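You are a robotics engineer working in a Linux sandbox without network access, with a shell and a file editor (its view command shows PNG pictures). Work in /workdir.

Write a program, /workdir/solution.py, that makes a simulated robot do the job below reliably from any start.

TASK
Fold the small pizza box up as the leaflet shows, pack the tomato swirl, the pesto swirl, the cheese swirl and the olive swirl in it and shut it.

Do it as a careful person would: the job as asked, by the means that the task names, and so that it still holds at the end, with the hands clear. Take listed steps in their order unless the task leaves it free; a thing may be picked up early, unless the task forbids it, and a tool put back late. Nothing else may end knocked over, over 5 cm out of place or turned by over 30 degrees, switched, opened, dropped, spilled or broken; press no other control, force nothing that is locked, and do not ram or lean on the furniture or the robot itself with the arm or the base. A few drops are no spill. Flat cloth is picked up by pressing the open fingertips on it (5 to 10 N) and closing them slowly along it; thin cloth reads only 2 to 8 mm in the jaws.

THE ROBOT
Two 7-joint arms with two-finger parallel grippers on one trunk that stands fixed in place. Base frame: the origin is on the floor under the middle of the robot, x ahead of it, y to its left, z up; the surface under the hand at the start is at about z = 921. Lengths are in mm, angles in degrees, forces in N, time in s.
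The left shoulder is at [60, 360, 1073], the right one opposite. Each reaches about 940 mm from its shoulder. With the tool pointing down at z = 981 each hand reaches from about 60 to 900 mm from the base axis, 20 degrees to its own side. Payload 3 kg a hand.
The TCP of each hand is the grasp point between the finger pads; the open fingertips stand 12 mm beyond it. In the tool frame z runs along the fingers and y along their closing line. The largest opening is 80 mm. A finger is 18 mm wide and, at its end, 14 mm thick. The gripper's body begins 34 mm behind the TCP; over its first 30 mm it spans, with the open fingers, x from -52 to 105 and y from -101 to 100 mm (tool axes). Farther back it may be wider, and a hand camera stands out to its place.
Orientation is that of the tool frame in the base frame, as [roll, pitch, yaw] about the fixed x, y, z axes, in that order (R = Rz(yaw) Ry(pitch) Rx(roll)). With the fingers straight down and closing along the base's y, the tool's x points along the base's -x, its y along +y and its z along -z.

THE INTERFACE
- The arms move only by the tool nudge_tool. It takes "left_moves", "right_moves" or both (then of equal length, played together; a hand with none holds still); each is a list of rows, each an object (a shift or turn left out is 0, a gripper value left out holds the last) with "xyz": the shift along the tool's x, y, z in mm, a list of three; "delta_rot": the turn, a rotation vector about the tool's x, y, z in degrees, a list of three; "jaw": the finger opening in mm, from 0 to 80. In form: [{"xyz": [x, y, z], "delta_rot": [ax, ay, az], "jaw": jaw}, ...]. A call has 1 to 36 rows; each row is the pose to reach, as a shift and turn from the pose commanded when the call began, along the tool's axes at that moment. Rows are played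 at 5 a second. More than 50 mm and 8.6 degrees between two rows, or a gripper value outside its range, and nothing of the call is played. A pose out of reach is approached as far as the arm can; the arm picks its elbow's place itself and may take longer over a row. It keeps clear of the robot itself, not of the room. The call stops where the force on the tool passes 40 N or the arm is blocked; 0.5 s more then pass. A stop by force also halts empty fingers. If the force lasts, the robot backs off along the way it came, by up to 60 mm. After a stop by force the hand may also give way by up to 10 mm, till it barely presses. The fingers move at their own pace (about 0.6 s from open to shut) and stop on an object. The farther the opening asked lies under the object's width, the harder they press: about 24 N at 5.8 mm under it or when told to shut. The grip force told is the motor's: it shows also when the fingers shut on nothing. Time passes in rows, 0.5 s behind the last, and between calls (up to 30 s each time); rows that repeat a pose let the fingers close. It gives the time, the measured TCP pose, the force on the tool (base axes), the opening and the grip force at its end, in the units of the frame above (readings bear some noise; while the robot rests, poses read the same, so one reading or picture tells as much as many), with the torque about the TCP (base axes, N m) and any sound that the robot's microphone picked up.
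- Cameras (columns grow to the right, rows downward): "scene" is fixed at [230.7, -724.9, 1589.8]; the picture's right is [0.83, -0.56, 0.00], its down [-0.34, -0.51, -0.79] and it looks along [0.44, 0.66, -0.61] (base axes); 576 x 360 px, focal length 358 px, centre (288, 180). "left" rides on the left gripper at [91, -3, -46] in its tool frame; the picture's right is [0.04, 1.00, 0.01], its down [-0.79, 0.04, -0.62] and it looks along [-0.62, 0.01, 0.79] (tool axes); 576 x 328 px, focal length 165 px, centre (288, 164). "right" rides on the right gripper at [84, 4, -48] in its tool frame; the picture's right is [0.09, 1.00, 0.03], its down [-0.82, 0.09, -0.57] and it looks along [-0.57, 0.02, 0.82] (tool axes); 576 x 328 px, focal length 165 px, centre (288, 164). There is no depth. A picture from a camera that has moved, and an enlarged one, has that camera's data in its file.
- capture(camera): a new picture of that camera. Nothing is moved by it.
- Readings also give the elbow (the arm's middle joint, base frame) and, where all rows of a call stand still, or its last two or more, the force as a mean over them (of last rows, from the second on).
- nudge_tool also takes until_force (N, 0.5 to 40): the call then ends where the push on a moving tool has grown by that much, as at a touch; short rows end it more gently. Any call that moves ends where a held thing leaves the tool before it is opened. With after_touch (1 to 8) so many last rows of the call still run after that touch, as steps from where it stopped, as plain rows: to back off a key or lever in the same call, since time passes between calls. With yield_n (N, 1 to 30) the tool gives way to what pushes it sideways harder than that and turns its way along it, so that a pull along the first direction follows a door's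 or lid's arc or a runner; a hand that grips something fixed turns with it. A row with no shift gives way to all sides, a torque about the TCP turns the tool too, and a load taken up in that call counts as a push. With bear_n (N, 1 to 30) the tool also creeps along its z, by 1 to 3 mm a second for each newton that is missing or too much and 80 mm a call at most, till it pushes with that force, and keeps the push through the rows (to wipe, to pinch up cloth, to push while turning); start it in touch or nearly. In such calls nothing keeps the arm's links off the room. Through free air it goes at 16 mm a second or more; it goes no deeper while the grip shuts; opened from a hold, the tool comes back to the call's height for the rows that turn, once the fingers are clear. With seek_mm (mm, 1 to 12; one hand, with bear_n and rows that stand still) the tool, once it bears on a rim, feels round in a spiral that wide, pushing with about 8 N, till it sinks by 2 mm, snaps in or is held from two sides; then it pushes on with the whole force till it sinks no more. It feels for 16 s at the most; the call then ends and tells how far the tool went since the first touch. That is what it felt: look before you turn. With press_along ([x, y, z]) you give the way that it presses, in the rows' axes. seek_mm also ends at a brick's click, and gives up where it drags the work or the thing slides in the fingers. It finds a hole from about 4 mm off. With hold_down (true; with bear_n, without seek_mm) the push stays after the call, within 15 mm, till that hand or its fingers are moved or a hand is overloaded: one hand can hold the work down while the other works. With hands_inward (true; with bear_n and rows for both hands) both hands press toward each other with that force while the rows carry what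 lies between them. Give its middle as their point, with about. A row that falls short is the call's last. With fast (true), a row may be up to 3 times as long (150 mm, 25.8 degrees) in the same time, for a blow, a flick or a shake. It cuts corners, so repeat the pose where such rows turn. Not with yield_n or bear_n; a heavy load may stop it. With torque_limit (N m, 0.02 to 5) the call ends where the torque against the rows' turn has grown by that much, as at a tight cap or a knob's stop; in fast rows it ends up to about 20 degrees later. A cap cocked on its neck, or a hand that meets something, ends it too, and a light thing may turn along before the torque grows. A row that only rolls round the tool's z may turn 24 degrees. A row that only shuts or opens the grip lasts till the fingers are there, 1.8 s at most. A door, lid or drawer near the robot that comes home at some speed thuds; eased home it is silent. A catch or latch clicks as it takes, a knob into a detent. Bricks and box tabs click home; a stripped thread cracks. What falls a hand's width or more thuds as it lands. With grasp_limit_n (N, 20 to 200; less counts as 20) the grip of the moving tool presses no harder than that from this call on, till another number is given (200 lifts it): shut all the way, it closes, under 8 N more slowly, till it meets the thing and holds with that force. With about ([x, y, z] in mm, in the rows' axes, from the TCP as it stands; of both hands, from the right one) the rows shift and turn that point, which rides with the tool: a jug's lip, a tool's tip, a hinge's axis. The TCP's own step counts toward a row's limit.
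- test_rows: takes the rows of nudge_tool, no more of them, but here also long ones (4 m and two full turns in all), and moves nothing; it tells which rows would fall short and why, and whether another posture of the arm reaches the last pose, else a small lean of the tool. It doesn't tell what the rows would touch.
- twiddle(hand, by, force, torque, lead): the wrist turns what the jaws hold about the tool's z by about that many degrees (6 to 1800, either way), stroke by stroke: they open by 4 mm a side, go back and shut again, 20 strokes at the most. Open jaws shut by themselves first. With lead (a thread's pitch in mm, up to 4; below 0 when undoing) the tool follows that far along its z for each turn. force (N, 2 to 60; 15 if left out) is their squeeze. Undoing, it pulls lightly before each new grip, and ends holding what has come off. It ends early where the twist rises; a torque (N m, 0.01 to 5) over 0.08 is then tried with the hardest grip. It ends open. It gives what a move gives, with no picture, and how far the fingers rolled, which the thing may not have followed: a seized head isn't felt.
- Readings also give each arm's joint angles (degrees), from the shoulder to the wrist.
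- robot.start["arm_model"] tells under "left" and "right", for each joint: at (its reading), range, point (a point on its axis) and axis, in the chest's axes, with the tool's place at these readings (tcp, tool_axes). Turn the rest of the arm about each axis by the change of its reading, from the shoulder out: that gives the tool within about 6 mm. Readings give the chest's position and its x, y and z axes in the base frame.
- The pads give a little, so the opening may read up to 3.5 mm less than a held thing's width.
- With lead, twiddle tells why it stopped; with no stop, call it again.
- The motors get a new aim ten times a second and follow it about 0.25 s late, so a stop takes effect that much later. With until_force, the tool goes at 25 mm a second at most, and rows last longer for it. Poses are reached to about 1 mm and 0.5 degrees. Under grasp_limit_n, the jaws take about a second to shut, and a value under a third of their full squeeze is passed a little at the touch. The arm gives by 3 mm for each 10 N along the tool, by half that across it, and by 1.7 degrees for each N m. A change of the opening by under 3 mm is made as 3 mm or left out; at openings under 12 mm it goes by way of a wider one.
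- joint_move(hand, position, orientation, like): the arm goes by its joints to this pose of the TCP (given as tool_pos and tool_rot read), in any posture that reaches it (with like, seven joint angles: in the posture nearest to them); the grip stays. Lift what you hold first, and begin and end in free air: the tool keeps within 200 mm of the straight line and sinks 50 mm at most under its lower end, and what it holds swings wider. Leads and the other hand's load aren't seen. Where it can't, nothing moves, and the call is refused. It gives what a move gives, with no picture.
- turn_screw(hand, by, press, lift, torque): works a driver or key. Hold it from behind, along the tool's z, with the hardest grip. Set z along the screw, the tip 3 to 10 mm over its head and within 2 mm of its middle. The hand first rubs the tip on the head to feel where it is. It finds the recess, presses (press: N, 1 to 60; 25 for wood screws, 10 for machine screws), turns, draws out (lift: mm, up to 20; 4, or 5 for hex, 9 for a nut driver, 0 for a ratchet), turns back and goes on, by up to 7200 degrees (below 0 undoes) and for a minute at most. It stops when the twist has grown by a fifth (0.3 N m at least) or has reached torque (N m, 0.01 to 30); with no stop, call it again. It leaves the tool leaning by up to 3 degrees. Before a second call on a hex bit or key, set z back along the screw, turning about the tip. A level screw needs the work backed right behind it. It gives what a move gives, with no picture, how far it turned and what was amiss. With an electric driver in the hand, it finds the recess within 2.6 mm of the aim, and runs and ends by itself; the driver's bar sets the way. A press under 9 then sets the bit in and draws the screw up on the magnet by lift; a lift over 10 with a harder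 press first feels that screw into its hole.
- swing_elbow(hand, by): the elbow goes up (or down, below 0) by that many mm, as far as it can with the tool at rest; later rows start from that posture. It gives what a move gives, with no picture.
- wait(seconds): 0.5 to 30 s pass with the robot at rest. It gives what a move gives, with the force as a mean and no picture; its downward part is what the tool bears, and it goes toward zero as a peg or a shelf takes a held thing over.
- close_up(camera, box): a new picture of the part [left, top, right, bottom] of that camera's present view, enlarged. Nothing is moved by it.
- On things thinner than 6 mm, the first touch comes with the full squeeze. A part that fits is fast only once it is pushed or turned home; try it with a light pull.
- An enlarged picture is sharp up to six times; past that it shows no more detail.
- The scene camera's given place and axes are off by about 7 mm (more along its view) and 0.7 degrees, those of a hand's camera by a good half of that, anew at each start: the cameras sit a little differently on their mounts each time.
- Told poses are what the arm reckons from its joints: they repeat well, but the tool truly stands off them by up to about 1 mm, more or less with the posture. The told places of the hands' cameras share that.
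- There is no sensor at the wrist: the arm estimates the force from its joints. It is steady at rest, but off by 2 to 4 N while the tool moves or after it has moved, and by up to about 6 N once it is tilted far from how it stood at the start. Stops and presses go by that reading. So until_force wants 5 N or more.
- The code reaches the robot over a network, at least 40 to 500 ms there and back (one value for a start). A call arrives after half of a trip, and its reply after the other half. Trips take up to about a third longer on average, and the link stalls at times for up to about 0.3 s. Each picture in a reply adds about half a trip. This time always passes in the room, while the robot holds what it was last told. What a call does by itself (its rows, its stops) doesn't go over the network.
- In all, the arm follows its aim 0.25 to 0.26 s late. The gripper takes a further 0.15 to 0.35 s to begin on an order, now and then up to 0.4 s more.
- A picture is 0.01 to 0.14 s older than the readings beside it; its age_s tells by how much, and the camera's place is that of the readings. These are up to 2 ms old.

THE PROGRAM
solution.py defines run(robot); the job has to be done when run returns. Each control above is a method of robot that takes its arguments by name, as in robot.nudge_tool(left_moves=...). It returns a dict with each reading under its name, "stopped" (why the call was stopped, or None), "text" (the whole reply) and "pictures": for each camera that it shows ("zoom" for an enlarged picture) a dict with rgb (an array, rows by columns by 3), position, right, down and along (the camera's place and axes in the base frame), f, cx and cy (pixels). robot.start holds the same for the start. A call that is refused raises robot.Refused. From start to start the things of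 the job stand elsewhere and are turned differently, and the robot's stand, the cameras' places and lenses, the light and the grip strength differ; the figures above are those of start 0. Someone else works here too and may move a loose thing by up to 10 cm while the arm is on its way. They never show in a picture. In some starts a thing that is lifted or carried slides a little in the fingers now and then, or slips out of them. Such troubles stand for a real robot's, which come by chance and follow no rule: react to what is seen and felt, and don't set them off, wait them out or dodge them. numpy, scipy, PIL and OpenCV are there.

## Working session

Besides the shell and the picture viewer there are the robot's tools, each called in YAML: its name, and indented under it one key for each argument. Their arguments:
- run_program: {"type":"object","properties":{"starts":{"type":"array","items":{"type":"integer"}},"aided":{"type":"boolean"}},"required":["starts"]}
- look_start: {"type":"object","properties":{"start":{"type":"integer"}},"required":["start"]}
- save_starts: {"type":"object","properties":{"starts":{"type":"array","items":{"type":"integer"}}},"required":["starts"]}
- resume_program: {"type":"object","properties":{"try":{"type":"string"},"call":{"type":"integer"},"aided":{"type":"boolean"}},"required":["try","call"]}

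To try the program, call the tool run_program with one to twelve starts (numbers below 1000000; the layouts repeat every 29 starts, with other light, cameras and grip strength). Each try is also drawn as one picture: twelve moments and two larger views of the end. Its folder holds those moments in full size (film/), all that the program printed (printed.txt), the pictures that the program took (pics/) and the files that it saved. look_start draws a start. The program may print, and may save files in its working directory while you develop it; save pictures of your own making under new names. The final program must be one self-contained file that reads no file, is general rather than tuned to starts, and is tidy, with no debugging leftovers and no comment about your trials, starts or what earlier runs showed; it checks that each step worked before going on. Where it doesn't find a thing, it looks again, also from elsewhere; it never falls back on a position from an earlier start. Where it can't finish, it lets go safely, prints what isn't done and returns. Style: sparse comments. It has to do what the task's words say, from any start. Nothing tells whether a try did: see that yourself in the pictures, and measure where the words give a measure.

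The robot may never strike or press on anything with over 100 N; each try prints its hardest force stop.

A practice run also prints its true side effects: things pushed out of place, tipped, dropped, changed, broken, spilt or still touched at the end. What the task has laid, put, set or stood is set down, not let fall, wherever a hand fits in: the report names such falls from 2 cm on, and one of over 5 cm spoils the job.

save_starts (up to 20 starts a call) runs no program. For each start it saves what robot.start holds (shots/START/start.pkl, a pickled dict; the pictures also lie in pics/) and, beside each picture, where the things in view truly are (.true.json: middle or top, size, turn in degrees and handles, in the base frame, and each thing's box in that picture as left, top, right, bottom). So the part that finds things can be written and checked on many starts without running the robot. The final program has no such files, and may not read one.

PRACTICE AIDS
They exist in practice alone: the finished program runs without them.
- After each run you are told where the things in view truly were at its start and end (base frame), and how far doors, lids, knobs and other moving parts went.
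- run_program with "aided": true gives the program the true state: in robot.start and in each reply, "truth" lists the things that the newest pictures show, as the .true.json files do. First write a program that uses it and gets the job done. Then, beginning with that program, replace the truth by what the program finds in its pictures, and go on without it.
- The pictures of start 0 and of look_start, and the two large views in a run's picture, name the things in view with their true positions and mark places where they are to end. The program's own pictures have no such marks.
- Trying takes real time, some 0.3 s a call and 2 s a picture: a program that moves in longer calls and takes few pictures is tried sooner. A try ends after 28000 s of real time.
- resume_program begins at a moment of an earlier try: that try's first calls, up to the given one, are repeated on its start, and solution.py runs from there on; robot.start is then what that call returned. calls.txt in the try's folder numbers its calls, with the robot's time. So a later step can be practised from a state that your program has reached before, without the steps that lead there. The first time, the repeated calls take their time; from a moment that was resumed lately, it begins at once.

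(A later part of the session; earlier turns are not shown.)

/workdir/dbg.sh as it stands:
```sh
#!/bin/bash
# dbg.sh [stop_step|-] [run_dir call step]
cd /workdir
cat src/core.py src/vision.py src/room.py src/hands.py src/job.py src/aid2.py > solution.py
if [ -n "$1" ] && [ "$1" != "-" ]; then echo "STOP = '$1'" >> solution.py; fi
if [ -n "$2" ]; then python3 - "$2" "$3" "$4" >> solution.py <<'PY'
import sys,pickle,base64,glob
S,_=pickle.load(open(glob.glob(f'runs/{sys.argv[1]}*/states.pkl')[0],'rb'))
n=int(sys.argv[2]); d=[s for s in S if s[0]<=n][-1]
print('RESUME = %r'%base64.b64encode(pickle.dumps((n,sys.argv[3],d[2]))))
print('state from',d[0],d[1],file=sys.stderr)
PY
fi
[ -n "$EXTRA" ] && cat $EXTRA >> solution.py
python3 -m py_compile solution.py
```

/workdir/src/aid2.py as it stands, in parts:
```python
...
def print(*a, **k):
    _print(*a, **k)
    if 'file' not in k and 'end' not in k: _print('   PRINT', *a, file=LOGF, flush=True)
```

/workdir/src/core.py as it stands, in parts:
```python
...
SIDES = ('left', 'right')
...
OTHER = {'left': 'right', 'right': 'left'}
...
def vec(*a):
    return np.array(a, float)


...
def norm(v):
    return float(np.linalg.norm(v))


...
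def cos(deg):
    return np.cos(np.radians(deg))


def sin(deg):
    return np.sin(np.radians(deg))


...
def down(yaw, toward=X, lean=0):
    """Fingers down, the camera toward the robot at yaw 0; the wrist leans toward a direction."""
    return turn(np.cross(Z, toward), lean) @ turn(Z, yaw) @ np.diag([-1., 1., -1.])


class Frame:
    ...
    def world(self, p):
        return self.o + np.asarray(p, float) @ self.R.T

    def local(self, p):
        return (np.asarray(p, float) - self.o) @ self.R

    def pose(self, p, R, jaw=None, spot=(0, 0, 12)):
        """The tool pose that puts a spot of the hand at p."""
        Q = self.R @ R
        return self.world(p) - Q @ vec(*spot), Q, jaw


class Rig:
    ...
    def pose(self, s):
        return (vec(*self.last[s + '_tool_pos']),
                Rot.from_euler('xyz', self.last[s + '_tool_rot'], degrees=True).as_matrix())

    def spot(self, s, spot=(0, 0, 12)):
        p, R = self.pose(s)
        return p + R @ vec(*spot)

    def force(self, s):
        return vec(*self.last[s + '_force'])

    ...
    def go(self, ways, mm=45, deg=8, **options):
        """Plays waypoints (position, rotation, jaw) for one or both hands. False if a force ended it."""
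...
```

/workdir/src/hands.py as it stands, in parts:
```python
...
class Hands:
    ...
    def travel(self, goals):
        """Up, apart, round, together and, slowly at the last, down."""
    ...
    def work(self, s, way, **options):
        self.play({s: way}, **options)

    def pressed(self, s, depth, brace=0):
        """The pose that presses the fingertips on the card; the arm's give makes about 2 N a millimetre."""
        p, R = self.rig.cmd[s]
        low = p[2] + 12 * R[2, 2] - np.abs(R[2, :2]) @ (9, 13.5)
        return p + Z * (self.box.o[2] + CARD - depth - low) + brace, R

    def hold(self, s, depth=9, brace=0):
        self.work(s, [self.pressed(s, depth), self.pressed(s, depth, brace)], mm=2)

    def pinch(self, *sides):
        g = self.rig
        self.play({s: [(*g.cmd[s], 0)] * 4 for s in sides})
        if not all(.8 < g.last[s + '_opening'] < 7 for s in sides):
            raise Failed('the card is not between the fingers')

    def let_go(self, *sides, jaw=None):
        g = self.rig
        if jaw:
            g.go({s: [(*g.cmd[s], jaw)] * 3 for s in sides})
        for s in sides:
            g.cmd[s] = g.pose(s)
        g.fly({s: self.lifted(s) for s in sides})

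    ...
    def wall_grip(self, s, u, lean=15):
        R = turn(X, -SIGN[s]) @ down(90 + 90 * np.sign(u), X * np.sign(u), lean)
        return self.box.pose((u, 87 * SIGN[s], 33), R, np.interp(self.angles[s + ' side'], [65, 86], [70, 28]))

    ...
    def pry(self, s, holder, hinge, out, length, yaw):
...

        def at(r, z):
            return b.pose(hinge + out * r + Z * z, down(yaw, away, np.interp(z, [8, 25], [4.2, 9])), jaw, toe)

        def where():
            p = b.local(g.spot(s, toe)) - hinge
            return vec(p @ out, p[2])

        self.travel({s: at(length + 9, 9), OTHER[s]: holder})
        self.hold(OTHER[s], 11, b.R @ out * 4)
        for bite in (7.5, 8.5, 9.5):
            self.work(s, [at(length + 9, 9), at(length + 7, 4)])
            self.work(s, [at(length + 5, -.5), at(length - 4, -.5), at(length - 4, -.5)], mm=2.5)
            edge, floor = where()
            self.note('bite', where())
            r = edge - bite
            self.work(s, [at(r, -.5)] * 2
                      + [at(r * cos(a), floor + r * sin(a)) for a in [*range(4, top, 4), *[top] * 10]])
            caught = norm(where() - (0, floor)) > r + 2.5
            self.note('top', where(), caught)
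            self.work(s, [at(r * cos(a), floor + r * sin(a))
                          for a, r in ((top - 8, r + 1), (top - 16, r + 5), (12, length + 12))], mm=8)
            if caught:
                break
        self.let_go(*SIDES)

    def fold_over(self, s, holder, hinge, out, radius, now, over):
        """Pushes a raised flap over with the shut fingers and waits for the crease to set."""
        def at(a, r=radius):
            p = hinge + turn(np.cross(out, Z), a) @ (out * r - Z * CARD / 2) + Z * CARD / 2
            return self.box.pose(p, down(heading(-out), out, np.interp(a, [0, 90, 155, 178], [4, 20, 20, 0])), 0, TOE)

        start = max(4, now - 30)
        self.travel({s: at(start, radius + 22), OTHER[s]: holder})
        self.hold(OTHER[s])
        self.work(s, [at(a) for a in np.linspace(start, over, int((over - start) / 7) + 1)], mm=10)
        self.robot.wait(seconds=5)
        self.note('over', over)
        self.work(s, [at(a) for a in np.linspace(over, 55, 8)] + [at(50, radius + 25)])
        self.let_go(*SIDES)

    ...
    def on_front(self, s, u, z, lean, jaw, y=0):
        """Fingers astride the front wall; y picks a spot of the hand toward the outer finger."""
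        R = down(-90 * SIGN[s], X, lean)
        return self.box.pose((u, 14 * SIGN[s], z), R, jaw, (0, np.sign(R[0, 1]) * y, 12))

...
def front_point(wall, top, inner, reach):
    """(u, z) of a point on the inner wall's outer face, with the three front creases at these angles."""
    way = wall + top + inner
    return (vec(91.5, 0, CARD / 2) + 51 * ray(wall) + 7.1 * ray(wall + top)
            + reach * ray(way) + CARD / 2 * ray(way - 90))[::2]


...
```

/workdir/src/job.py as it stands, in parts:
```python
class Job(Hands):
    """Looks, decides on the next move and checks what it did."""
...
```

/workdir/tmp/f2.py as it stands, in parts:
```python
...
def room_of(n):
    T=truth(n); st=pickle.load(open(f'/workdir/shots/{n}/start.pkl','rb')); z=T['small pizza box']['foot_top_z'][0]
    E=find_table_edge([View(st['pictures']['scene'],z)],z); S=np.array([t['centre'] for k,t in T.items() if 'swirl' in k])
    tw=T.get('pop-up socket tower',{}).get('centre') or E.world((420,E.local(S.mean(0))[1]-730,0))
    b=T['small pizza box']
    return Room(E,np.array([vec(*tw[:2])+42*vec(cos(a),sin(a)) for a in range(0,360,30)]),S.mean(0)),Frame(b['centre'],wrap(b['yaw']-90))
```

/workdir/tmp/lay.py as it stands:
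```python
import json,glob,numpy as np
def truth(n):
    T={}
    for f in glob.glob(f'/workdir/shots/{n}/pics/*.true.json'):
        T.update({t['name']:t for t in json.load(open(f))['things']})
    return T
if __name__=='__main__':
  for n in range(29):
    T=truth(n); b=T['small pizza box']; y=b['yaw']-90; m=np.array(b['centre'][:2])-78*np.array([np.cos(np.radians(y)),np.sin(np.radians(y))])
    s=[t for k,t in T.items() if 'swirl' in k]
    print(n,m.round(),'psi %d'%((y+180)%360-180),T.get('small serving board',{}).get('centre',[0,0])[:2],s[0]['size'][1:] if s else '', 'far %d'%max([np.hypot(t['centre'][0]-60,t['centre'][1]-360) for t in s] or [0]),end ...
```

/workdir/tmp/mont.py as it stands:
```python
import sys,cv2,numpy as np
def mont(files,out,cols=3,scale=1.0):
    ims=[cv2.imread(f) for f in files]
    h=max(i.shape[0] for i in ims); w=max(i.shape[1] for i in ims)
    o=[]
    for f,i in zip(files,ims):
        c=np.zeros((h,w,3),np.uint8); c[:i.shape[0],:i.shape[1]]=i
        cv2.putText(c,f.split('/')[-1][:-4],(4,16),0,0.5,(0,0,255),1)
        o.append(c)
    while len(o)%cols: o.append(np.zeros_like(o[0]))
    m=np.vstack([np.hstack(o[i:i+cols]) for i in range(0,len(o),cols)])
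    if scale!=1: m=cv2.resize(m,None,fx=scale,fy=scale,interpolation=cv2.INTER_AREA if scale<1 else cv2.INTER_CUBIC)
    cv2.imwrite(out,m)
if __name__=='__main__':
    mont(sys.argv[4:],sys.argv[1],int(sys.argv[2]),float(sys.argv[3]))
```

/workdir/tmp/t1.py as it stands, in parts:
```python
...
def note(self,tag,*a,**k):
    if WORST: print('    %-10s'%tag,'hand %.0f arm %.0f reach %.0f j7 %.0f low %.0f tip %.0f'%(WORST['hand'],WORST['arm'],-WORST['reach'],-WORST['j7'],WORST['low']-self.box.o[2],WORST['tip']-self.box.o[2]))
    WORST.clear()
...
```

```bash
cd /workdir && grep step runs/055*/log.txt | sed -E 's/\] \[[^|]*\]/]/' | cut -c1-150; python3 tmp/mont.py tmp/m.png 2 1 runs/055*/pics/129_zoom.png runs/055*/pics/149_zoom.png
```

```text
96 204    step 47.0 [50.3  0.8] | l [ 1.4 42.7  6. ] F [-6.  7. 23.] j0.0 | r [  -0.  -111.9    2.3] F [ 2. -9.  5.] j51.6
97 205    step 46.3 [50.1  0.7] | l [ 1.4 42.7  6. ] F [-6.  7. 23.] j0.0 | r [   0.1 -111.7    2.2] F [  0. -11.   6.] j52.0
98 206    step 45.6 [50.1  0.7] | l [ 1.5 42.8  6. ] F [-6.  7. 23.] j0.0 | r [   0.1 -111.7    2.2] F [  1. -11.   6.] j52.0
99 206    step 44.9 [49.7  0.7] | l [ 1.7 43.   6. ] F [-5.  7. 23.] j0.0 | r [   0.5 -111.3    2.2] F [ -1. -13.   6.] j52.2
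100 207    step 44.2 [49.5  0.7] | l [ 1.9 43.1  6.2] F [-5.  7. 23.] j0.0 | r [   0.6 -111.1    2.1] F [  3. -16.   6.] j52.4
101 208    step 43.5 [49.4  0.7] | l [ 2.  43.1  6.2] F [-6.  8. 23.] j0.0 | r [   0.6 -110.9    2.1] F [  4. -17.   6.] j52.4
102 209    step 42.8 [48.7  0.9] | l [ 2.5 43.2  6.5] F [-1.  0.  3.] j0.0 | r [   1.  -110.2    2.1] F [2. 0. 1.] j50.4
113 230    step 52.0 [54.1  0.8] | l [ 1.9 39.7  6.1] F [-1. 10. 23.] j0.0 | r [  -0.3 -115.7    2.4] F [ 2. -7. 10.] j50.8
114 231    step 51.0 [53.8  0.8] | l [ 1.9 39.7  6.1] F [-1. 10. 23.] j0.0 | r [  -0.2 -115.4    2.4] F [ 2. -9.  8.] j51.2
115 232    step 50.0 [53.5  0.8] | l [ 1.9 39.7  6.2] F [-1. 10. 23.] j0.0 | r [  -0.3 -115.     2.4] F [  1. -13.  11.] j51.6
116 233    step 49.0 [53.4  0.8] | l [ 1.9 39.7  6.1] F [-1. 10. 23.] j0.0 | r [  -0.2 -115.     2.4] F [  1. -14.   9.] j51.6
117 233    step 48.0 [53.2  0.9] | l [ 1.9 39.7  6.1] F [-1. 10. 23.] j0.0 | r [  -0.1 -114.7    2.4] F [  3. -17.   9.] j52.2
118 234    step 47.0 [52.6  0.9] | l [ 2.  40.1  6.2] F [-1. 11. 23.] j0.0 | r [   0.1 -114.2    2.4] F [  2. -20.   9.] j52.4
119 235    step 46.0 [52.5  0.7] | l [ 2.1 40.2  6.2] F [-0. 11. 22.] j0.0 | r [   0.1 -114.1    2.2] F [  2. -21.  10.] j52.6
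120 236    step 45.0 [51.6  0.5] | l [ 2.3 40.7  6.3] F [-1. 11. 23.] j0.0 | r [   0.5 -113.1    2. ] F [  1. -21.   8.] j52.8
131 257    step 52.0 [55.4  0.6] | l [ 1.3 38.6  6.1] F [-0.  9. 16.] j0.0 | r [  -0.2 -117.     2.2] F [ -1. -11.   9.] j51.2
132 258    step 50.0 [55.   0.6] | l [ 1.3 38.6  6.1] F [-1.  9. 16.] j0.0 | r [  -0.2 -116.5    2.1] F [ -1. -17.  10.] j51.6
133 259    step 48.0 [53.4  0.6] | l [ 1.4 39.1  6.2] F [ 0. 10. 15.] j0.0 | r [  -0.  -114.9    2.1] F [  1. -17.   7.] j52.0
134 260    step 46.0 [52.4  0.5] | l [ 1.9 39.   6.5] F [1. 1. 0.] j6.0 | r [   0.  -113.9    1.9] F [2. 3. 3.] j49.6
```

View /workdir/tmp/m.png

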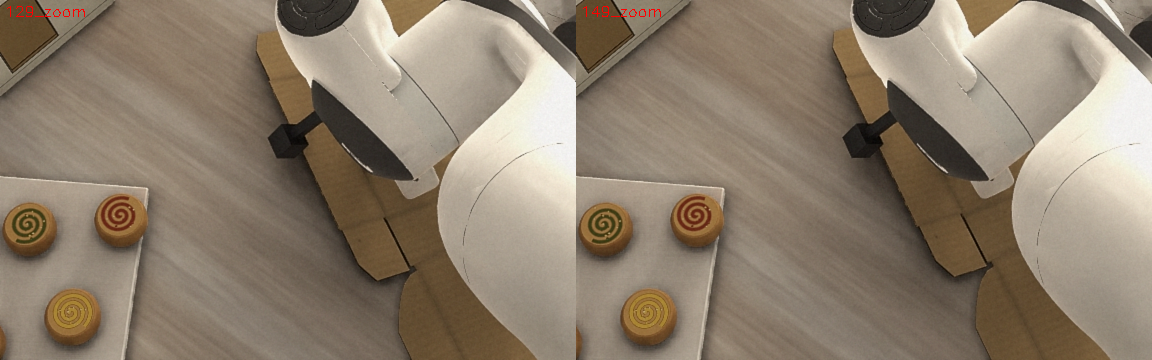

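```bash
cd /workdir && python3 - <<'EOF'
import re
p='src/hands.py'; s=open(p).read()
a=s.index("    def hold(self"); b=s.index("    def pinch(")
s=s[:a]+'''    def hold(self, s, force=19, brace=0):
        self.work(s, [self.pressed(s, 6)], mm=2)
        depth = 6 + np.clip((force - self.rig.force(s)[2]) / 2.5, -2, 7)
        self.work(s, [self.pressed(s, depth), self.pressed(s, depth, brace)], mm=2)

'''+s[b:]
a=s.index("        def at(r, z):\n            return b.pose(hinge"); b=s.index("    def fold_over(")
s=s[:a]+'''        def at(r, z):
            return b.pose(hinge + out * r + Z * z, down(yaw, away, np.interp(z, [9, 9.1, 20], [4.2, 4.2, 12])), jaw, toe)

        def where():
            p = b.local(g.spot(s, toe)) - hinge
            return vec(p @ out, p[2])

        self.travel({s: at(length + 13, 9), OTHER[s]: holder})
        before = g.spot(OTHER[s])
        self.hold(OTHER[s], 28, b.R @ out * 9)
        hinge = hinge + out * np.clip((g.spot(OTHER[s]) - before) @ b.R @ out, 0, 6)
        for push in (19, 21, 22):
            self.work(s, [at(length + 9, 9), at(length + 7, 4), at(length + 5, -.5)] + [at(length - 5, -.5)] * 2, mm=3)
            floor = where()[1]
            self.note('bite', where())
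            r = length - 5 - np.clip((push - g.force(s) @ b.R @ out) / 2.7, 0, 5.5)
            self.work(s, [at(r, -.5)] * 2
                      + [at(r * cos(a), floor + r * sin(a)) for a in [*range(4, top, 4), *[top] * 10]])
            caught = norm(where() - (0, floor)) > r + 2.5
            self.note('top', r, where(), caught, look=True)
            self.work(s, [at(r * cos(a), floor + r * sin(a))
                          for a, r in ((top - 8, r + 1), (top - 16, r + 5), (12, length + 12))], mm=8)
            if caught:
                break
        self.let_go(*SIDES)

'''.replace("np.interp(z, [9, 9.1, 20], [4.2, 4.2, 12])","np.interp(z, [1, 15], [4.2, 12])")+s[b:]
open(p,'w').write(s)
EOF
./dbg.sh fold_front 053_start1 90 fold_sides
```

```text
state from 90 pry
```

resume_program:
  try: "053_start1"
  call: 90
  aided: true

```text
start 1: the program ran to its end; ended at 628 s after 179 calls; force stops 6, the hardest at 48 N; side effects: none; picture: runs/056_start1/film.png
truly, at the start (base frame, mm): small pizza box middle [556.0, -290.0, 927.0], turned -44.0 degrees; tomato swirl middle [664.0, 213.0, 951.0], turned -161.0 degrees; small pizza box inside top [557.0, -289.0, 929.0], turned -44.0 degrees; pesto swirl middle [732.0, 266.0, 951.0], turned 15.0 degrees; cheese swirl middle [648.0, 313.0, 951.0], turned 91.0 degrees; olive swirl middle [705.0, 378.0, 951.0], turned 15.0 degrees; small serving board middle [693.0, 294.0, 932.0], turned -153.0 degrees; small pizza box back wall middle [638.0, -206.0, 927.0], turned to -0.0 degrees (shut 90.0, open 0.0); small pizza box right side middle [636.0, -369.0, 927.0], turned to 0.0 degrees (shut 90.0, open 0.0); small pizza box right back ear middle [717.0, -285.0, 927.0], turned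 to 0.0 degrees (shut 90.0, open 0.0); small pizza box left side middle [475.0, -212.0, 927.0], turned to 0.0 degrees (shut 90.0, open 0.0); small pizza box left back ear middle [557.0, -129.0, 927.0], turned to 0.0 degrees (shut 90.0, open 0.0); small pizza box front wall middle [474.0, -374.0, 927.0], turned to -0.0 degrees (shut 90.0, open 0.0); small pizza box right front ear middle [554.0, -453.0, 927.0], turned to -0.0 degrees (shut 90.0, open 0.0); small pizza box lid middle [716.0, -126.0, 927.0], turned to 0.0 degrees (shut 90.0, open 0.0); pop-up socket tower middle [637.0, -544.0, 990.0], slid to 160.0 (shut 0.0, open -6.0)
truly, at the end (base frame, mm): small pizza box middle [447.0, -33.0, 927.0], turned 53.0 degrees; tomato swirl middle [664.0, 213.0, 951.0], turned -161.0 degrees; small pizza box inside top [445.0, -32.0, 929.0], turned 53.0 degrees; pesto swirl middle [732.0, 266.0, 951.0], turned 15.0 degrees; cheese swirl middle [648.0, 313.0, 951.0], turned 91.0 degrees; olive swirl middle [705.0, 378.0, 951.0], turned 15.0 degrees; small pizza box inner wall middle [535.0, -101.0, 992.0], turned to 76.9 degrees (shut 90.0, open 0.0); small pizza box wall top middle [547.0, -110.0, 970.0], turned to 1.6 degrees (shut 90.0, open 0.0); small pizza box right back ear middle [417.0, 67.0, 956.0], turned to 97.2 degrees (shut 90.0, open 0.0); small pizza box left front ear middle [481.0, -138.0, 958.0], turned to 84.9 degrees (shut 90.0, open 0.0); small pizza box front wall middle [532.0, -99.0, 947.0], turned to 51.3 degrees (shut 90.0, open 0.0); small pizza box right side middle [501.0, 38.0, 953.0], turned to 82.2 degrees (shut 90.0, open 0.0); small pizza box right front ear middle [555.0, -40.0, 956.0], turned to 86.2 degrees (shut 90.0, open 0.0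); small pizza box left side middle [391.0, -106.0, 952.0], turned to 79.5 degrees (shut 90.0, open 0.0); small pizza box back wall middle [353.0, 38.0, 927.0], turned to -0.0 degrees (shut 90.0, open 0.0); small pizza box left back ear middle [340.0, -32.0, 957.0], turned to 94.7 degrees (shut 90.0, open 0.0)
truly, parts that move: small pizza box back wall turns from 90 (shut) to 0 (open) degrees: -0 at the start, -0.4 to 0.3 on the way, -0 at the end; small pizza box right side turns from 90 (shut) to 0 (open) degrees: 0 at the start, 0 to 138.6 on the way, 82.2 at the end; small pizza box right back ear turns from 90 (shut) to 0 (open) degrees: 0 at the start, -8.2 to 166.4 on the way, 97.2 at the end; small pizza box left side turns from 90 (shut) to 0 (open) degrees: 0 at the start, 0 to 136.3 on the way, 79.5 at the end; small pizza box left back ear turns from 90 (shut) to 0 (open) degrees: 0 at the start, -3.6 to 167.7 on the way, 94.7 at the end; small pizza box front wall turns from 90 (shut) to 0 (open) degrees: -0 at the start, -0 to 90.7 on the way, 51.3 at the end; small pizza box right front ear turns from 90 (shut) to 0 (open) degrees: -0 at the start, -8.2 to 148.6 on the way, 86.2 at the end; small pizza box lid turns from 90 (shut) to 0 (open) degrees: 0 at the start, 0 to 0 on the way, 0 at the end
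fold_sides 90 191; A move failed: a hand was stopped
A move failed: a hand was stopped
A move failed: a hand was stopped
fold_ears 168 359; fold_front 212 495; A move failed: a hand was stopped
A move failed: a hand was stopped
A move failed: a hand was stopped
A move failed: the right hand fell short of its pose
Stopped: the right hand fell short of its pose. Not done: the front wall, the wings and flap, packing the swirls, shutting the lid.
```

```bash
cd /workdir; cut -c1-250 runs/056*/log.txt
```

```text
90 191 ==== fold_sides
90 191 >> pry right 51 0 right side
95 204    bite [50.1  1. ] | l [ 2.8 39.8  6.2] F [-4. 10. 25.] j0.0 | r [   0.5 -114.     2.6] F [  3. -11.   6.] j52.0
96    ! stopped in row 7 (left hand): the force on the tool passed its limit at 43 N (the readings are from after the stop); the commanded pose is now the measured one
   PRINT A move failed: a hand was stopped
97 206    failed | l [ 3.4 41.1  6.8] F [-1.  2. -0.] j5.8 | r [   1.2 -111.8   13.5] F [2. 1. 4.] j50.4 | true-est [ 1.8 -0.1 -0.2] 0.5 ls 14
101 215  SEEN 0.85 [469.1 -52.  926.2] -36.5 true-est [ 0.7 -0.4 -0.2] 0.0 *rs -1/0
101 215 >> pry right 51 0 right side
106 229    bite [50.2  0.9] | l [ 2.1 39.1  6.2] F [-3. 11. 21.] j0.0 | r [  -0.4 -114.8    2.5] F [ -1. -16.   6.] j51.6
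107    ! stopped in row 6 (left hand): the force on the tool passed its limit at 40 N (the readings are from after the stop); the commanded pose is now the measured one
   PRINT A move failed: a hand was stopped
108 231    failed | l [ 2.7 39.9  6.5] F [-0.  1.  2.] j0.0 | r [   0.3 -113.6    8.5] F [ 2. -0.  1.] j50.0 | true-est [ 1.2 -0.8 -0.2] 0.8 ls 14
112 239  SEEN 0.85 [471.3 -54.  926.2] -36.1 true-est [ 0.3 -0.3 -0.2] 0.4 *rs -1/0
112 239 >> pry right 51 0 right side
117 253    bite [50.6  0.7] | l [ 2.1 39.4  6.1] F [-3. 10. 23.] j0.0 | r [  -0.2 -114.9    2.2] F [  2. -12.   7.] j51.6
118    ! stopped in row 5 (left hand): the force on the tool passed its limit at 40 N (the readings are from after the stop); the commanded pose is now the measured one
   PRINT A move failed: a hand was stopped
119 255    failed | l [ 2.6 39.9  6.9] F [-1.  0.  0.] j10.0 | r [   0.5 -113.8    3.8] F [ 1. -1.  2.] j50.0 | true-est [ 1.4  0.2 -0.2] 1.0 ls 14
123 263  SEEN 0.84 [465.5 -48.  926.2] -34.7 true-est [ 0.1 -0.7 -0.2] 0.4 *rs -1/1
123 263 >> fold_over left 42 13 134 left side
129 281    over 133.9 | l [ 0.3 69.  30.5] F [2. 4. 3.] j0.0 | r [ -0.2 -39.1   3.7] F [-1. -3. 20.] j0.0
134 286  SEEN 0.84 [465.5 -48.4 926.2] -34.8 true-est [ 0.2 -0.5 -0.2] 0.1 *ls 74/76
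134 286 >> fold_over left 42 74 142 left side
140 304    over 142.0 | l [ 0.5 65.4 28.3] F [-0.  9.  5.] j0.0 | r [ -0.9 -39.1   3.7] F [ 1. -5. 19.] j0.0
145 309  SEEN 0.84 [465.6 -48.3 926.2] -34.8 true-est [ 0.7 -0.4 -0.2] 0.2 *ls 79/82
145 309 >> pry right 51 0 right side
150 323    bite [50.4  0.8] | l [ 2.6 40.1  4.6] F [-2.  7. 24.] j0.0 | r [  -0.4 -115.5    2.2] F [  2. -12.   7.] j51.6
152 328    top 43.3 [42.6 24.9] 1.0 | l [ 2.9 41.   4.7] F [-2. 10. 24.] j0.0 | r [  -0.5 -108.2   29.5] F [  0. -18.   8.] j52.2 | true-est [ 3.7 -2.9 -0.2] 0.2 ls 82 rs 29
157 335  SEEN 0.82 [464.7 -53.4 926.2] -34.9 true-est [ 0.6 -0.4 -0.2] 0.3 *rs 11/12
157 335 >> fold_over right 42 11 142 right side
163 354    over 142.0 | l [ 1.8 42.2  4.2] F [-3.  4. 19.] j0.0 | r [ -1.4 -64.1  27.5] F [ 1. -5.  7.] j0.0
168 359  SEEN 0.84 [466.4 -52.1 926.2] -35.2 true-est [ 0.4  0.1 -0.2] 0.3 *rs 83/79
168 359 ==== fold_ears
168 359 >> push_ear left 1 0 149 left front ear
173 380    over 148.9 21.6 | l [66.7 77.5 31.2] F [1. 2. 1.] j21.6 | r [-55.2 -87.7  32.8] F [0. 1. 3.] j2.8
179 396  SEEN 0.78 [465.9 -52.4 926.2] -35.1 true-est [ 0.1  0.3 -0.2] 0.2 *lfe 90/86 rs 84/79
179 396 >> push_ear right 1 0 145 right front ear
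184 418    over 145.0 21.8 | l [-55.   87.5  33.8] F [-3.  2.  2.] j2.8 | r [ 69.1 -76.4  31.1] F [ 5. -1.  2.] j21.8
190 429  SEEN 0.81 [465.8 -52.5 926.2] -35.3 true-est [-0.1  0.1 -0.2] 0.3 rs 82/77 *rfe 85/85
190 429 >> push_ear left -1 0 165 left back ear
195 450    over 165.3 11.4 | l [-62.3  82.2  31. ] F [-2.  1. -0.] j11.4 | r [ 55.  -87.5  33.2] F [ 2. -2.  3.] j2.8
201 461  SEEN 0.78 [465.5 -52.7 926.2] -35.3 true-est [ 0.1  0.4 -0.2] 0.3 *lbe 98/98
201 461 >> push_ear right -1 0 165 right back ear
206 483    over 165.1 10.4 | l [54.7 88.  32.4] F [ 3.  3. -0.] j2.8 | r [-63.4 -81.6  30.6] F [-0. -1.  2.] j10.4
212 495  SEEN 0.81 [465.8 -53.1 926.2] -35.3 true-est [ 0.2  0.  -0.2] 0.2 *rbe 96/95
212 495 ==== fold_front
212 495 >> lift_front right front
218 508    bite | l [-58.5  88.2  32.3] F [-4.  2.  4.] j2.8 | r [170.6 -16.3   9.2] F [ 7. -3.  3.] j50.4
221 516    lifted | l [-57.5  87.7  32.4] F [-2.  1.  0.] j2.8 | r [ 70.4 -15.  101. ] F [4. 1. 2.] j50.0 | true-est [-0.2 -0.5 -0.2] -0.4 front 83 top 7 inner 6 ls 88 lfe 89 lbe 98 rs 78 rfe 88 rbe 95
227 526  SEEN 0.78 [463.2 -51.7 926.2] -35.7 true-est [ 0.8 -0.1 -0.2] 0.3 *front 45/44
227 526 >> roll_front right front
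232 542    level | l [-58.7  87.4  32.9] F [-5.  0.  2.] j2.8 | r [ 78.4 -13.4  46.2] F [ 3. -3. 12.] j45.4 | true-est [-0.3  0.1 -0.2] -0.2 front 91 top 23 inner 72 ls 89 lfe 95 lbe 98 rs 79 rfe 94 rbe 95
233    ! stopped in row 11 (right hand): the force on the tool passed its limit at 48 N (the readings are from after the stop); the commanded pose is now the measured one
   PRINT A move failed: a hand was stopped
234 545    failed | l [-58.9  88.1  32.8] F [-3.  2.  2.] j2.8 | r [ 76.4 -11.   43.5] F [ 2. -2.  8.] j32.2 | true-est [-0.1  0.9 -0.2] -0.0 front 90 top 23 inner 96 ls 89 lfe 90 lbe 98 rs 82 rfe 92 rbe 95
238 554  SEEN 0.82 [461.8 -49.5 926.2] -36.0 true-est [ 0.8 -0.  -0.2] 0.2 *front 51/51 *top 6/14 *inner 58/50 *ls 83/82 *lfe 87/86 *rs 82/80 *rfe 83/85
238 554 >> roll_front right front
243 566    level | l [-58.9  88.6  32.9] F [-7.  3.  4.] j2.8 | r [ 82.  -14.2  49.8] F [11. -3.  4.] j49.8 | true-est [-3.2  0.1 -0.2] -1.3 tilt 1 front 67 top -6 inner 97 ls 90 lfe 88 lbe 98 rs 79 rfe 85 rbe 95
244    ! stopped in row 18 (right hand): the force on the tool passed its limit at 40 N (the readings are from after the stop); the commanded pose is now the measured one
   PRINT A move failed: a hand was stopped
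245 570    failed | l [-58.3  89.5  33. ] F [0. 0. 2.] j2.8 | r [ 82.1 -12.3  30.4] F [3. 0. 3.] j45.4 | true-est [-1.1  1.6 -0.2] -0.4 front 77 top -6 inner 126 ls 90 lfe 89 lbe 98 rs 90 rfe 89 rbe 95
249 579  SEEN 0.81 [458.6 -44.5 926.2] -36.7 true-est [ 0.  -0.1 -0.2] 0.1 *front 51/51 *top -2/6 *inner 75/67 *ls 83/82 *lfe 88/86 *rs 83/80 *rfe 83/85
249 579 >> roll_front right front
254 592    level | l [-59.3  86.7  33.3] F [-10.   1.   6.] j2.8 | r [ 81.4 -15.1  48.9] F [10. -3.  2.] j48.8 | true-est [-3.2 -1.5 -0.2] -0.8 tilt 1 front 68 top -9 inner 108 ls 90 lfe 88 lbe 98 rs 79 rfe 85 rbe 95
255    ! stopped in row 17 (right hand): the force on the tool passed its limit at 43 N (the readings are from after the stop); the commanded pose is now the measured one
   PRINT A move failed: a hand was stopped
256 596    failed | l [-58.4  87.2  33.2] F [-1. -1.  2.] j2.8 | r [ 79.7 -12.1  32. ] F [1. 2. 5.] j44.6 | true-est [-0.7  0.6 -0.2] 0.1 front 79 top -11 inner 131 ls 90 lfe 89 lbe 98 rs 90 rfe 89 rbe 95
260 604  SEEN 0.81 [452.5 -37.7 926.2] -37.1 true-est [ 0.3 -0.2 -0.2] 0.3 *front 51/51 *top 20/2 *inner 56/74 *ls 82/82 *lfe 87/86 *rs 83/79 *rfe 83/85
260 604 >> roll_front right front
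265 618    level | l [-59.6  86.4  33.1] F [-9.  2.  5.] j2.8 | r [ 80.8 -14.6  48.1] F [ 9. -2.  2.] j48.8 | true-est [-3.7 -2.2 -0.2] -1.1 tilt 1 front 68 top -9 inner 109 ls 90 lfe 88 lbe 97 rs 79 rfe 85 rbe 95
   PRINT A move failed: the right hand fell short of its pose
267 622    failed | l [-58.9  85.9  32.9] F [1. 0. 2.] j2.8 | r [ 79.2 -12.   31.4] F [-3. -9. 38.] j44.8 | true-est [-1.8 -0.5 -0.2] -0.3 front 80 top -7 inner 129 ls 90 lfe 90 lbe 97 rs 91 rfe 91 rbe 95
268 626 FAILED the right hand fell short of its pose
   PRINT Stopped: the right hand fell short of its pose. Not done: the front wall, the wings and flap, packing the swirls, shutting the lid.
```

```bash
cd /workdir && cat src/e24.py; cat > tmp/t4.py <<'EOF'
exec(open('/workdir/tmp/f2.py').read())
import pickle
R={}
for n in range(29):
    r,b=room_of(n); R[n]=((r.edge.o,r.edge.yaw),r.posts.data[:-1],r.board,(b.o,b.yaw))
    print(n,r.edge.o[0],r.edge.yaw,r.board[:2],r.posts.data[:-1].mean(0),end=' |\n' if n%3==2 else ' | ')
pickle.dump(R,open('/workdir/tmp/rooms.pkl','wb'))
EOF
python3 tmp/t4.py; cat runs/052*/printed.txt | head -30
```

```text
def run(robot):
    g=Rig(robot)
    g.fly({'left':(vec(450,500,1150),down(0),80),'right':(vec(450,-500,1150),down(0),80)})
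    for s in SIDES:
        p,R=g.cmd[s]
        for yaw in (0,-60,-120,60):
            out=[]
            for y in (330,250,170,90,0,-90):
                Q=down(yaw*SIGN[s]); xs=list(range(400,139,-15))
                r=robot.test_rows(**{s+'_moves':[dict(xyz=(R.T@(vec(x,y*SIGN[s],945)-p)).tolist(),delta_rot=rotvec(R.T@Q).tolist()) for x in xs]})
                m=re.search(r'rows? (\d+)',r['text']); out.append(xs[int(m[1])-1]+15 if m else 0)
            print(s,yaw,out)
    print(r['text'][:500])
0 312.0 -4.5 [721. 324.] [ 701. -406.] | 1 240.0 -5.25 [687. 292.] [ 637. -544.] | 2 256.0 -4.5 [711. 187.] [ 635. -540.] |
3 360.0 6.75 [731. 302.] [ 833. -421.] | 4 360.0 -5.25 [748. 151.] [ 728. -580.] | 5 312.0 4.5 [714. 366.] [ 762. -363.] |
6 192.0 2.25 [571. 235.] [ 632. -493.] | 7 272.0 3.75 [640. 356.] [ 717. -371.] | 8 352.0 5.25 [696. 324.] [ 810. -398.] |
9 248.0 -6.0 [697. 142.] [ 609. -583.] | 10 232.0 2.25 [599. 281.] [ 670. -447.] | 11 336.0 -1.5 [800. 262.] [ 744. -467.] |
12 204.0 6.75 [567. 334.] [ 673. -389.] | 13 232.0 5.25 [606. 276.] [ 695. -449.] | 14 248.0 6.0 [618. 394.] [ 705. -330.] |
15 260.0 -1.5 [633. 272.] [ 668. -460.] | 16 280.0 0.0 [720. 148.] [ 700. -582.] | 17 324.0 -9.0 [631. 201.] [ 664. -546.] |
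18 212.0 -6.75 [663. 272.] [ 581. -453.] | 19 236.0 0.75 [622.  94.] [ 664. -636.] | 20 252.0 -4.5 [617.  44.] [ 619. -689.] |
21 264.0 -7.5 [700. 253.] [ 625. -474.] | 22 264.0 -3.75 [618. 160.] [ 647. -574.] | 23 320.0 1.5 [739. 244.] [ 753. -486.] |
24 276.0 5.25 [598. 378.] [ 729. -343.] | 25 316.0 2.25 [718. 293.] [ 753. -436.] | 26 276.0 -1.5 [801. 242.] [ 683. -485.] |
27 244.0 2.25 [665. 298.] [ 681. -432.] | 28 260.0 -0.75 [690. 277.] [ 674. -453.] | left 0 [310, 280, 205, 0, 0, 0]
left -60 [310, 280, 205, 0, 0, 0]
left -120 [310, 280, 205, 0, 0, 0]
left 60 [310, 280, 205, 0, 0, 0]
right 0 [310, 280, 205, 0, 0, 0]
right -60 [310, 280, 205, 0, 0, 0]
right -120 [310, 280, 205, 0, 0, 0]
right 60 [310, 280, 205, 0, 0, 0]
every row is in reach
```

View /workdir/runs/056_start1/film.png

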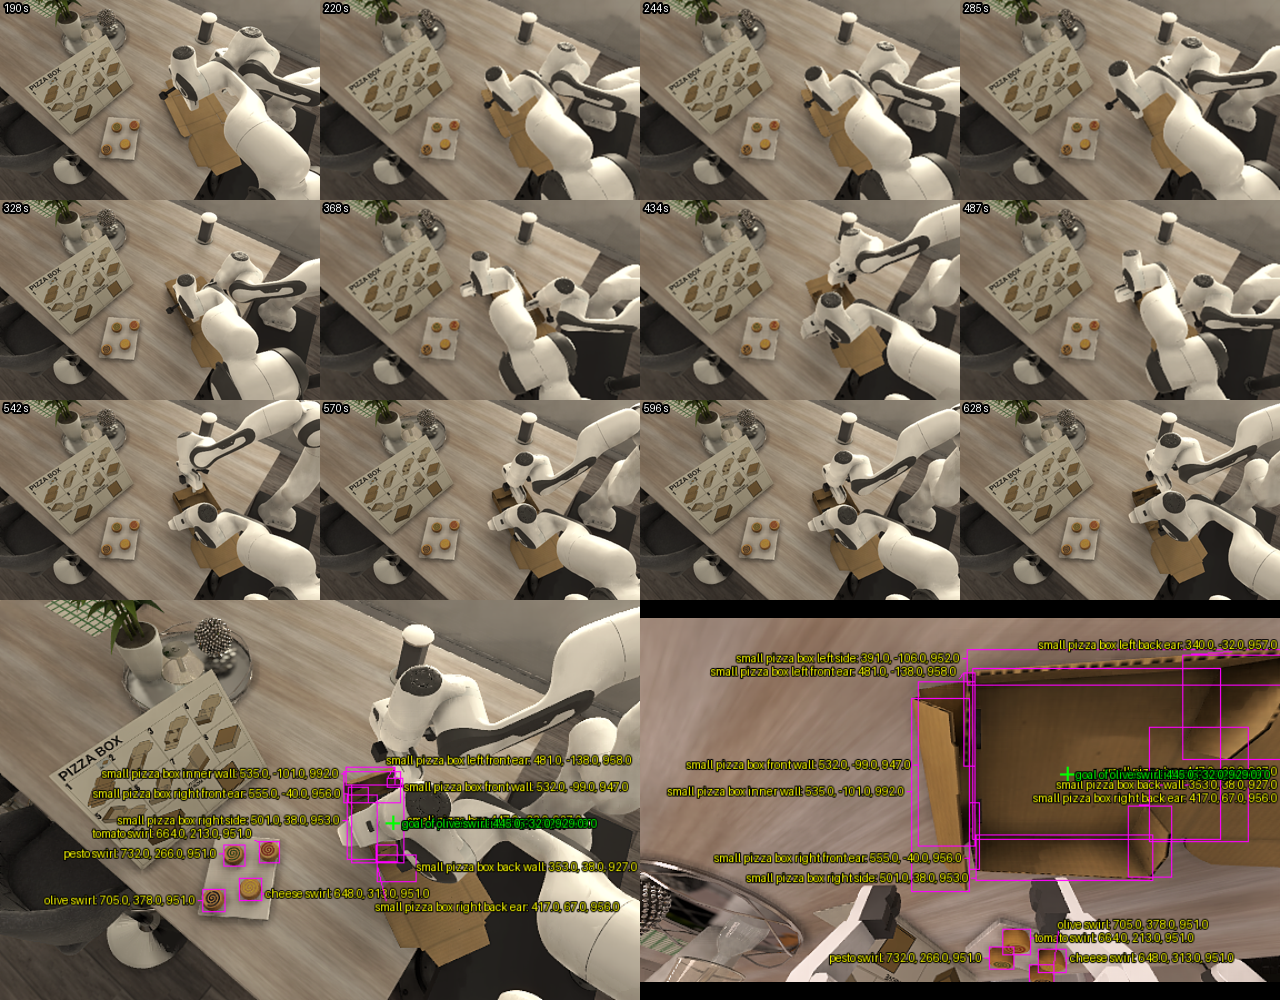

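```bash
cd /workdir && cat >> src/aid2.py <<'EOF'
def zoom(self, p, cam='scene', mm=260):
    c = self.robot.capture(camera=cam)['pictures'][cam] if cam != 'scene' or not hasattr(self, '_sc') else self._sc
    if cam == 'scene': self._sc = c
    q = self.box.world(p) - c['position']; z = q @ c['along']; w = min(570, mm * c['f'] / z); H = 2 * c['cy']; h = w * H / 576
    u = np.clip([c['cx'] + c['f'] * (q @ c['right']) / z, c['cy'] + c['f'] * (q @ c['down']) / z], [w / 2, h / 2], [576 - w / 2, H - h / 2])
    self.robot.close_up(camera=cam, box=[int(u[0] - w / 2), int(u[1] - h / 2), int(u[0] + w / 2), int(u[1] + h / 2)])
EOF
cat > tmp/x2.py <<'EOF'

def run(robot):
    self = Job(robot); g = self.rig; s, t = 'right', 'left'
    first = 41
    way = [self.on_front(s, *(front_point(first, 0, 0, 44) + (22, 0)), 12, 45, -36)]
    way += [self.on_front(s, *front_point(*a, 44), lean, 45, -36) for *a, lean in (
        (first, 0, 0, 12), (55, 3, 3, 14), (70, 5, 5, 18), (90, 6, 6, 22), (92, 25, 9, 26), (91, 50, 10, 28))]
    way += [self.on_front(s, *front_point(*a, 30.5), 28, 45, -22.5) for a in ((89, 62, 10), (86, 75, 12), (85, 85, 15))]
    self.travel({t: self.wall_grip(t, -58, 22), s: way[0]}); self.pinch(t)
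    self.work(s, way[:4], mm=6)
    for w in way[4:]:
        self.work(s, [w], mm=6); self.note('w', look=True); zoom(self, (88, -20, 50), 'left', 220)
    for u, z, lean, jaw in ((95.5, 31, 22, 43), (94.5, 29, 14, 40), (94, 26, 6, 36)):
        ok = g.go({s: [self.on_front(s, u, z, lean, jaw, jaw / 2)] * 3}); self.note('d', self.box.local(g.spot(s, (0, np.sign(down(90)[0, 1]) * jaw / 2, 12))), look=True); zoom(self, (88, -20, 50), 'left', 220)
        if not ok: break
EOF
EXTRA=tmp/x2.py ./dbg.sh - 056_start1 227 fold_front; sed -n 226,229p runs/056_start1/calls.txt
```

```text
226 525.7 s capture
227 525.8 s capture
228 530.7 s nudge_tool
229 532.2 s nudge_toolstate from 227 roll_front
```

resume_program:
  try: "056_start1"
  call: 227
  aided: true

```text
start 1: the program ran to its end; ended at 552 s after 40 calls; force stops 3, the hardest at 43 N; side effects: bake box front is still touched; bake box inner is still touched; bake box right side is still touched; picture: runs/057_start1/film.png
truly, at the start (base frame, mm): small pizza box middle [556.0, -290.0, 927.0], turned -44.0 degrees; tomato swirl middle [664.0, 213.0, 951.0], turned -161.0 degrees; small pizza box inside top [557.0, -289.0, 929.0], turned -44.0 degrees; pesto swirl middle [732.0, 266.0, 951.0], turned 15.0 degrees; cheese swirl middle [648.0, 313.0, 951.0], turned 91.0 degrees; olive swirl middle [705.0, 378.0, 951.0], turned 15.0 degrees; small serving board middle [693.0, 294.0, 932.0], turned -153.0 degrees; small pizza box back wall middle [638.0, -206.0, 927.0], turned to -0.0 degrees (shut 90.0, open 0.0); small pizza box right side middle [636.0, -369.0, 927.0], turned to 0.0 degrees (shut 90.0, open 0.0); small pizza box right back ear middle [717.0, -285.0, 927.0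], turned to 0.0 degrees (shut 90.0, open 0.0); small pizza box left side middle [475.0, -212.0, 927.0], turned to 0.0 degrees (shut 90.0, open 0.0); small pizza box left back ear middle [557.0, -129.0, 927.0], turned to 0.0 degrees (shut 90.0, open 0.0); small pizza box front wall middle [474.0, -374.0, 927.0], turned to -0.0 degrees (shut 90.0, open 0.0); small pizza box right front ear middle [554.0, -453.0, 927.0], turned to -0.0 degrees (shut 90.0, open 0.0); small pizza box lid middle [716.0, -126.0, 927.0], turned to 0.0 degrees (shut 90.0, open 0.0); pop-up socket tower middle [637.0, -544.0, 990.0], slid to 160.0 (shut 0.0, open -6.0)
truly, at the end (base frame, mm): small pizza box middle [463.0, -52.0, 927.0], turned 54.0 degrees; tomato swirl middle [664.0, 213.0, 951.0], turned -161.0 degrees; small pizza box inside top [461.0, -51.0, 929.0], turned 54.0 degrees; pesto swirl middle [732.0, 266.0, 951.0], turned 15.0 degrees; cheese swirl middle [648.0, 313.0, 951.0], turned 91.0 degrees; olive swirl middle [705.0, 378.0, 951.0], turned 15.0 degrees; small pizza box inner wall middle [518.0, -93.0, 968.0], turned to 101.0 degrees (shut 90.0, open 0.0); small pizza box wall top middle [535.0, -105.0, 981.0], turned to 29.7 degrees (shut 90.0, open 0.0); small pizza box front wall middle [537.0, -106.0, 953.0], turned to 90.5 degrees (shut 90.0, open 0.0); small pizza box right back ear middle [429.0, 45.0, 953.0], turned to 97.7 degrees (shut 90.0, open 0.0); small pizza box left front ear middle [498.0, -152.0, 956.0], turned to 91.7 degrees (shut 90.0, open 0.0); small pizza box right side middle [514.0, 18.0, 953.0], turned to 88.6 degrees (shut 90.0, open 0.0); small pizza box left side middle [410.0, -125.0, 953.0], turned to 83.6 degrees (shut 90.0, open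 0.0); small pizza box back wall middle [368.0, 17.0, 927.0], turned to -0.0 degrees (shut 90.0, open 0.0); small pizza box left back ear middle [357.0, -51.0, 956.0], turned to 95.2 degrees (shut 90.0, open 0.0); small pizza box right lid wing middle [334.0, 167.0, 927.0], turned to 0.1 degrees (shut 90.0, open 0.0)
truly, parts that move: small pizza box back wall turns from 90 (shut) to 0 (open) degrees: -0 at the start, -0.2 to 0.2 on the way, -0 at the end; small pizza box right side turns from 90 (shut) to 0 (open) degrees: 0 at the start, 0 to 138.6 on the way, 88.6 at the end; small pizza box right back ear turns from 90 (shut) to 0 (open) degrees: 0 at the start, -8.2 to 166.4 on the way, 97.7 at the end; small pizza box left side turns from 90 (shut) to 0 (open) degrees: 0 at the start, 0 to 136.3 on the way, 83.6 at the end; small pizza box left back ear turns from 90 (shut) to 0 (open) degrees: 0 at the start, -3.6 to 167.7 on the way, 95.2 at the end; small pizza box front wall turns from 90 (shut) to 0 (open) degrees: -0 at the start, -0 to 90.8 on the way, 90.5 at the end; small pizza box right front ear turns from 90 (shut) to 0 (open) degrees: -0 at the start, -8.2 to 148.6 on the way, 90 at the end; small pizza box lid turns from 90 (shut) to 0 (open) degrees: 0 at the start, 0 to 0 on the way, 0 at the end
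```

```bash
cd /workdir; cut -c1-250 runs/057*/log.txt;  python3 tmp/mont.py tmp/m.png 3 .9 runs/057*/pics/*zoom.png
```

```text
233 539    w | l [-58.8  86.7  33.2] F [-0.  0.  2.] j2.8 | r [116.8 -14.7  89.7] F [4. 2. 1.] j44.8 | true-est [ 0.  -1.4 -0.2] -0.0 front 90 top 6 inner 5 ls 89 lfe 90 lbe 98 rs 78 rfe 91 rbe 95
237 541    w | l [-59.4  86.9  33. ] F [-2.  1.  2.] j2.8 | r [ 95.9 -15.2  80. ] F [ 6. -1.  3.] j44.6 | true-est [-1.1 -1.2 -0.2] -0.6 front 91 top 21 inner 13 ls 88 lfe 93 lbe 98 rs 78 rfe 93 rbe 95
241 543    w | l [-59.5  87.   33. ] F [-4.  2.  3.] j2.8 | r [ 80.8 -14.5  64.4] F [ 7. -1.  5.] j44.8 | true-est [-0.7 -1.  -0.2] -0.4 front 91 top 34 inner 25 ls 88 lfe 98 lbe 98 rs 78 rfe 96 rbe 95
245 544    w | l [-59.4  87.   33. ] F [-1.  1.  1.] j2.8 | r [ 78.6 -14.3  59.8] F [ 2. -4.  8.] j45.2 | true-est [-0.7 -1.  -0.2] -0.4 front 91 top 34 inner 33 ls 88 lfe 98 lbe 98 rs 79 rfe 96 rbe 95
249 546    w | l [-59.2  87.   33. ] F [-1.  1.  1.] j2.8 | r [ 77.2 -14.3  52.1] F [ 1. -1.  9.] j45.2 | true-est [-0.7 -1.  -0.2] -0.4 front 90 top 30 inner 53 ls 89 lfe 92 lbe 98 rs 79 rfe 95 rbe 95
253 547    w | l [-59.2  87.   33. ] F [-1.  1.  1.] j2.8 | r [ 77.5 -14.2  45.3] F [ 2. -1. 12.] j45.4 | true-est [-0.7 -1.  -0.2] -0.4 front 90 top 28 inner 69 ls 88 lfe 90 lbe 98 rs 80 rfe 94 rbe 95
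257 549    d [ 96.3 -13.7  34. ] | l [-59.1  86.9  33. ] F [-1.  0.  1.] j2.8 | r [ 76.4 -13.7  42.2] F [2. 3. 9.] j42.4 | true-est [-0.7 -1.  -0.2] -0.4 front 91 top 27 inner 79 ls 88 lfe 92 lbe 98 rs 81 rfe 93 rbe 95
261 550    d [ 94.8 -13.4  33.4] | l [-59.   86.9  33.1] F [-1.  1.  1.] j2.8 | r [ 75.4 -13.4  38.4] F [ 1.  0. 11.] j39.6 | true-est [-0.4 -0.7 -0.2] -0.2 front 91 top 26 inner 91 ls 88 lfe 92 lbe 98 rs 82 rfe 92 rbe 95
265 552    d [ 93.3 -13.4  30.9] | l [-58.9  86.9  33. ] F [0. 0. 1.] j2.8 | r [ 75.4 -13.5  33. ] F [ 1. -1. 13.] j35.8 | true-est [-0.3 -0.6 -0.2] -0.2 front 90 top 29 inner 100 ls 89 lfe 90 lbe 98 rs 83 rfe 92 rbe 95
```

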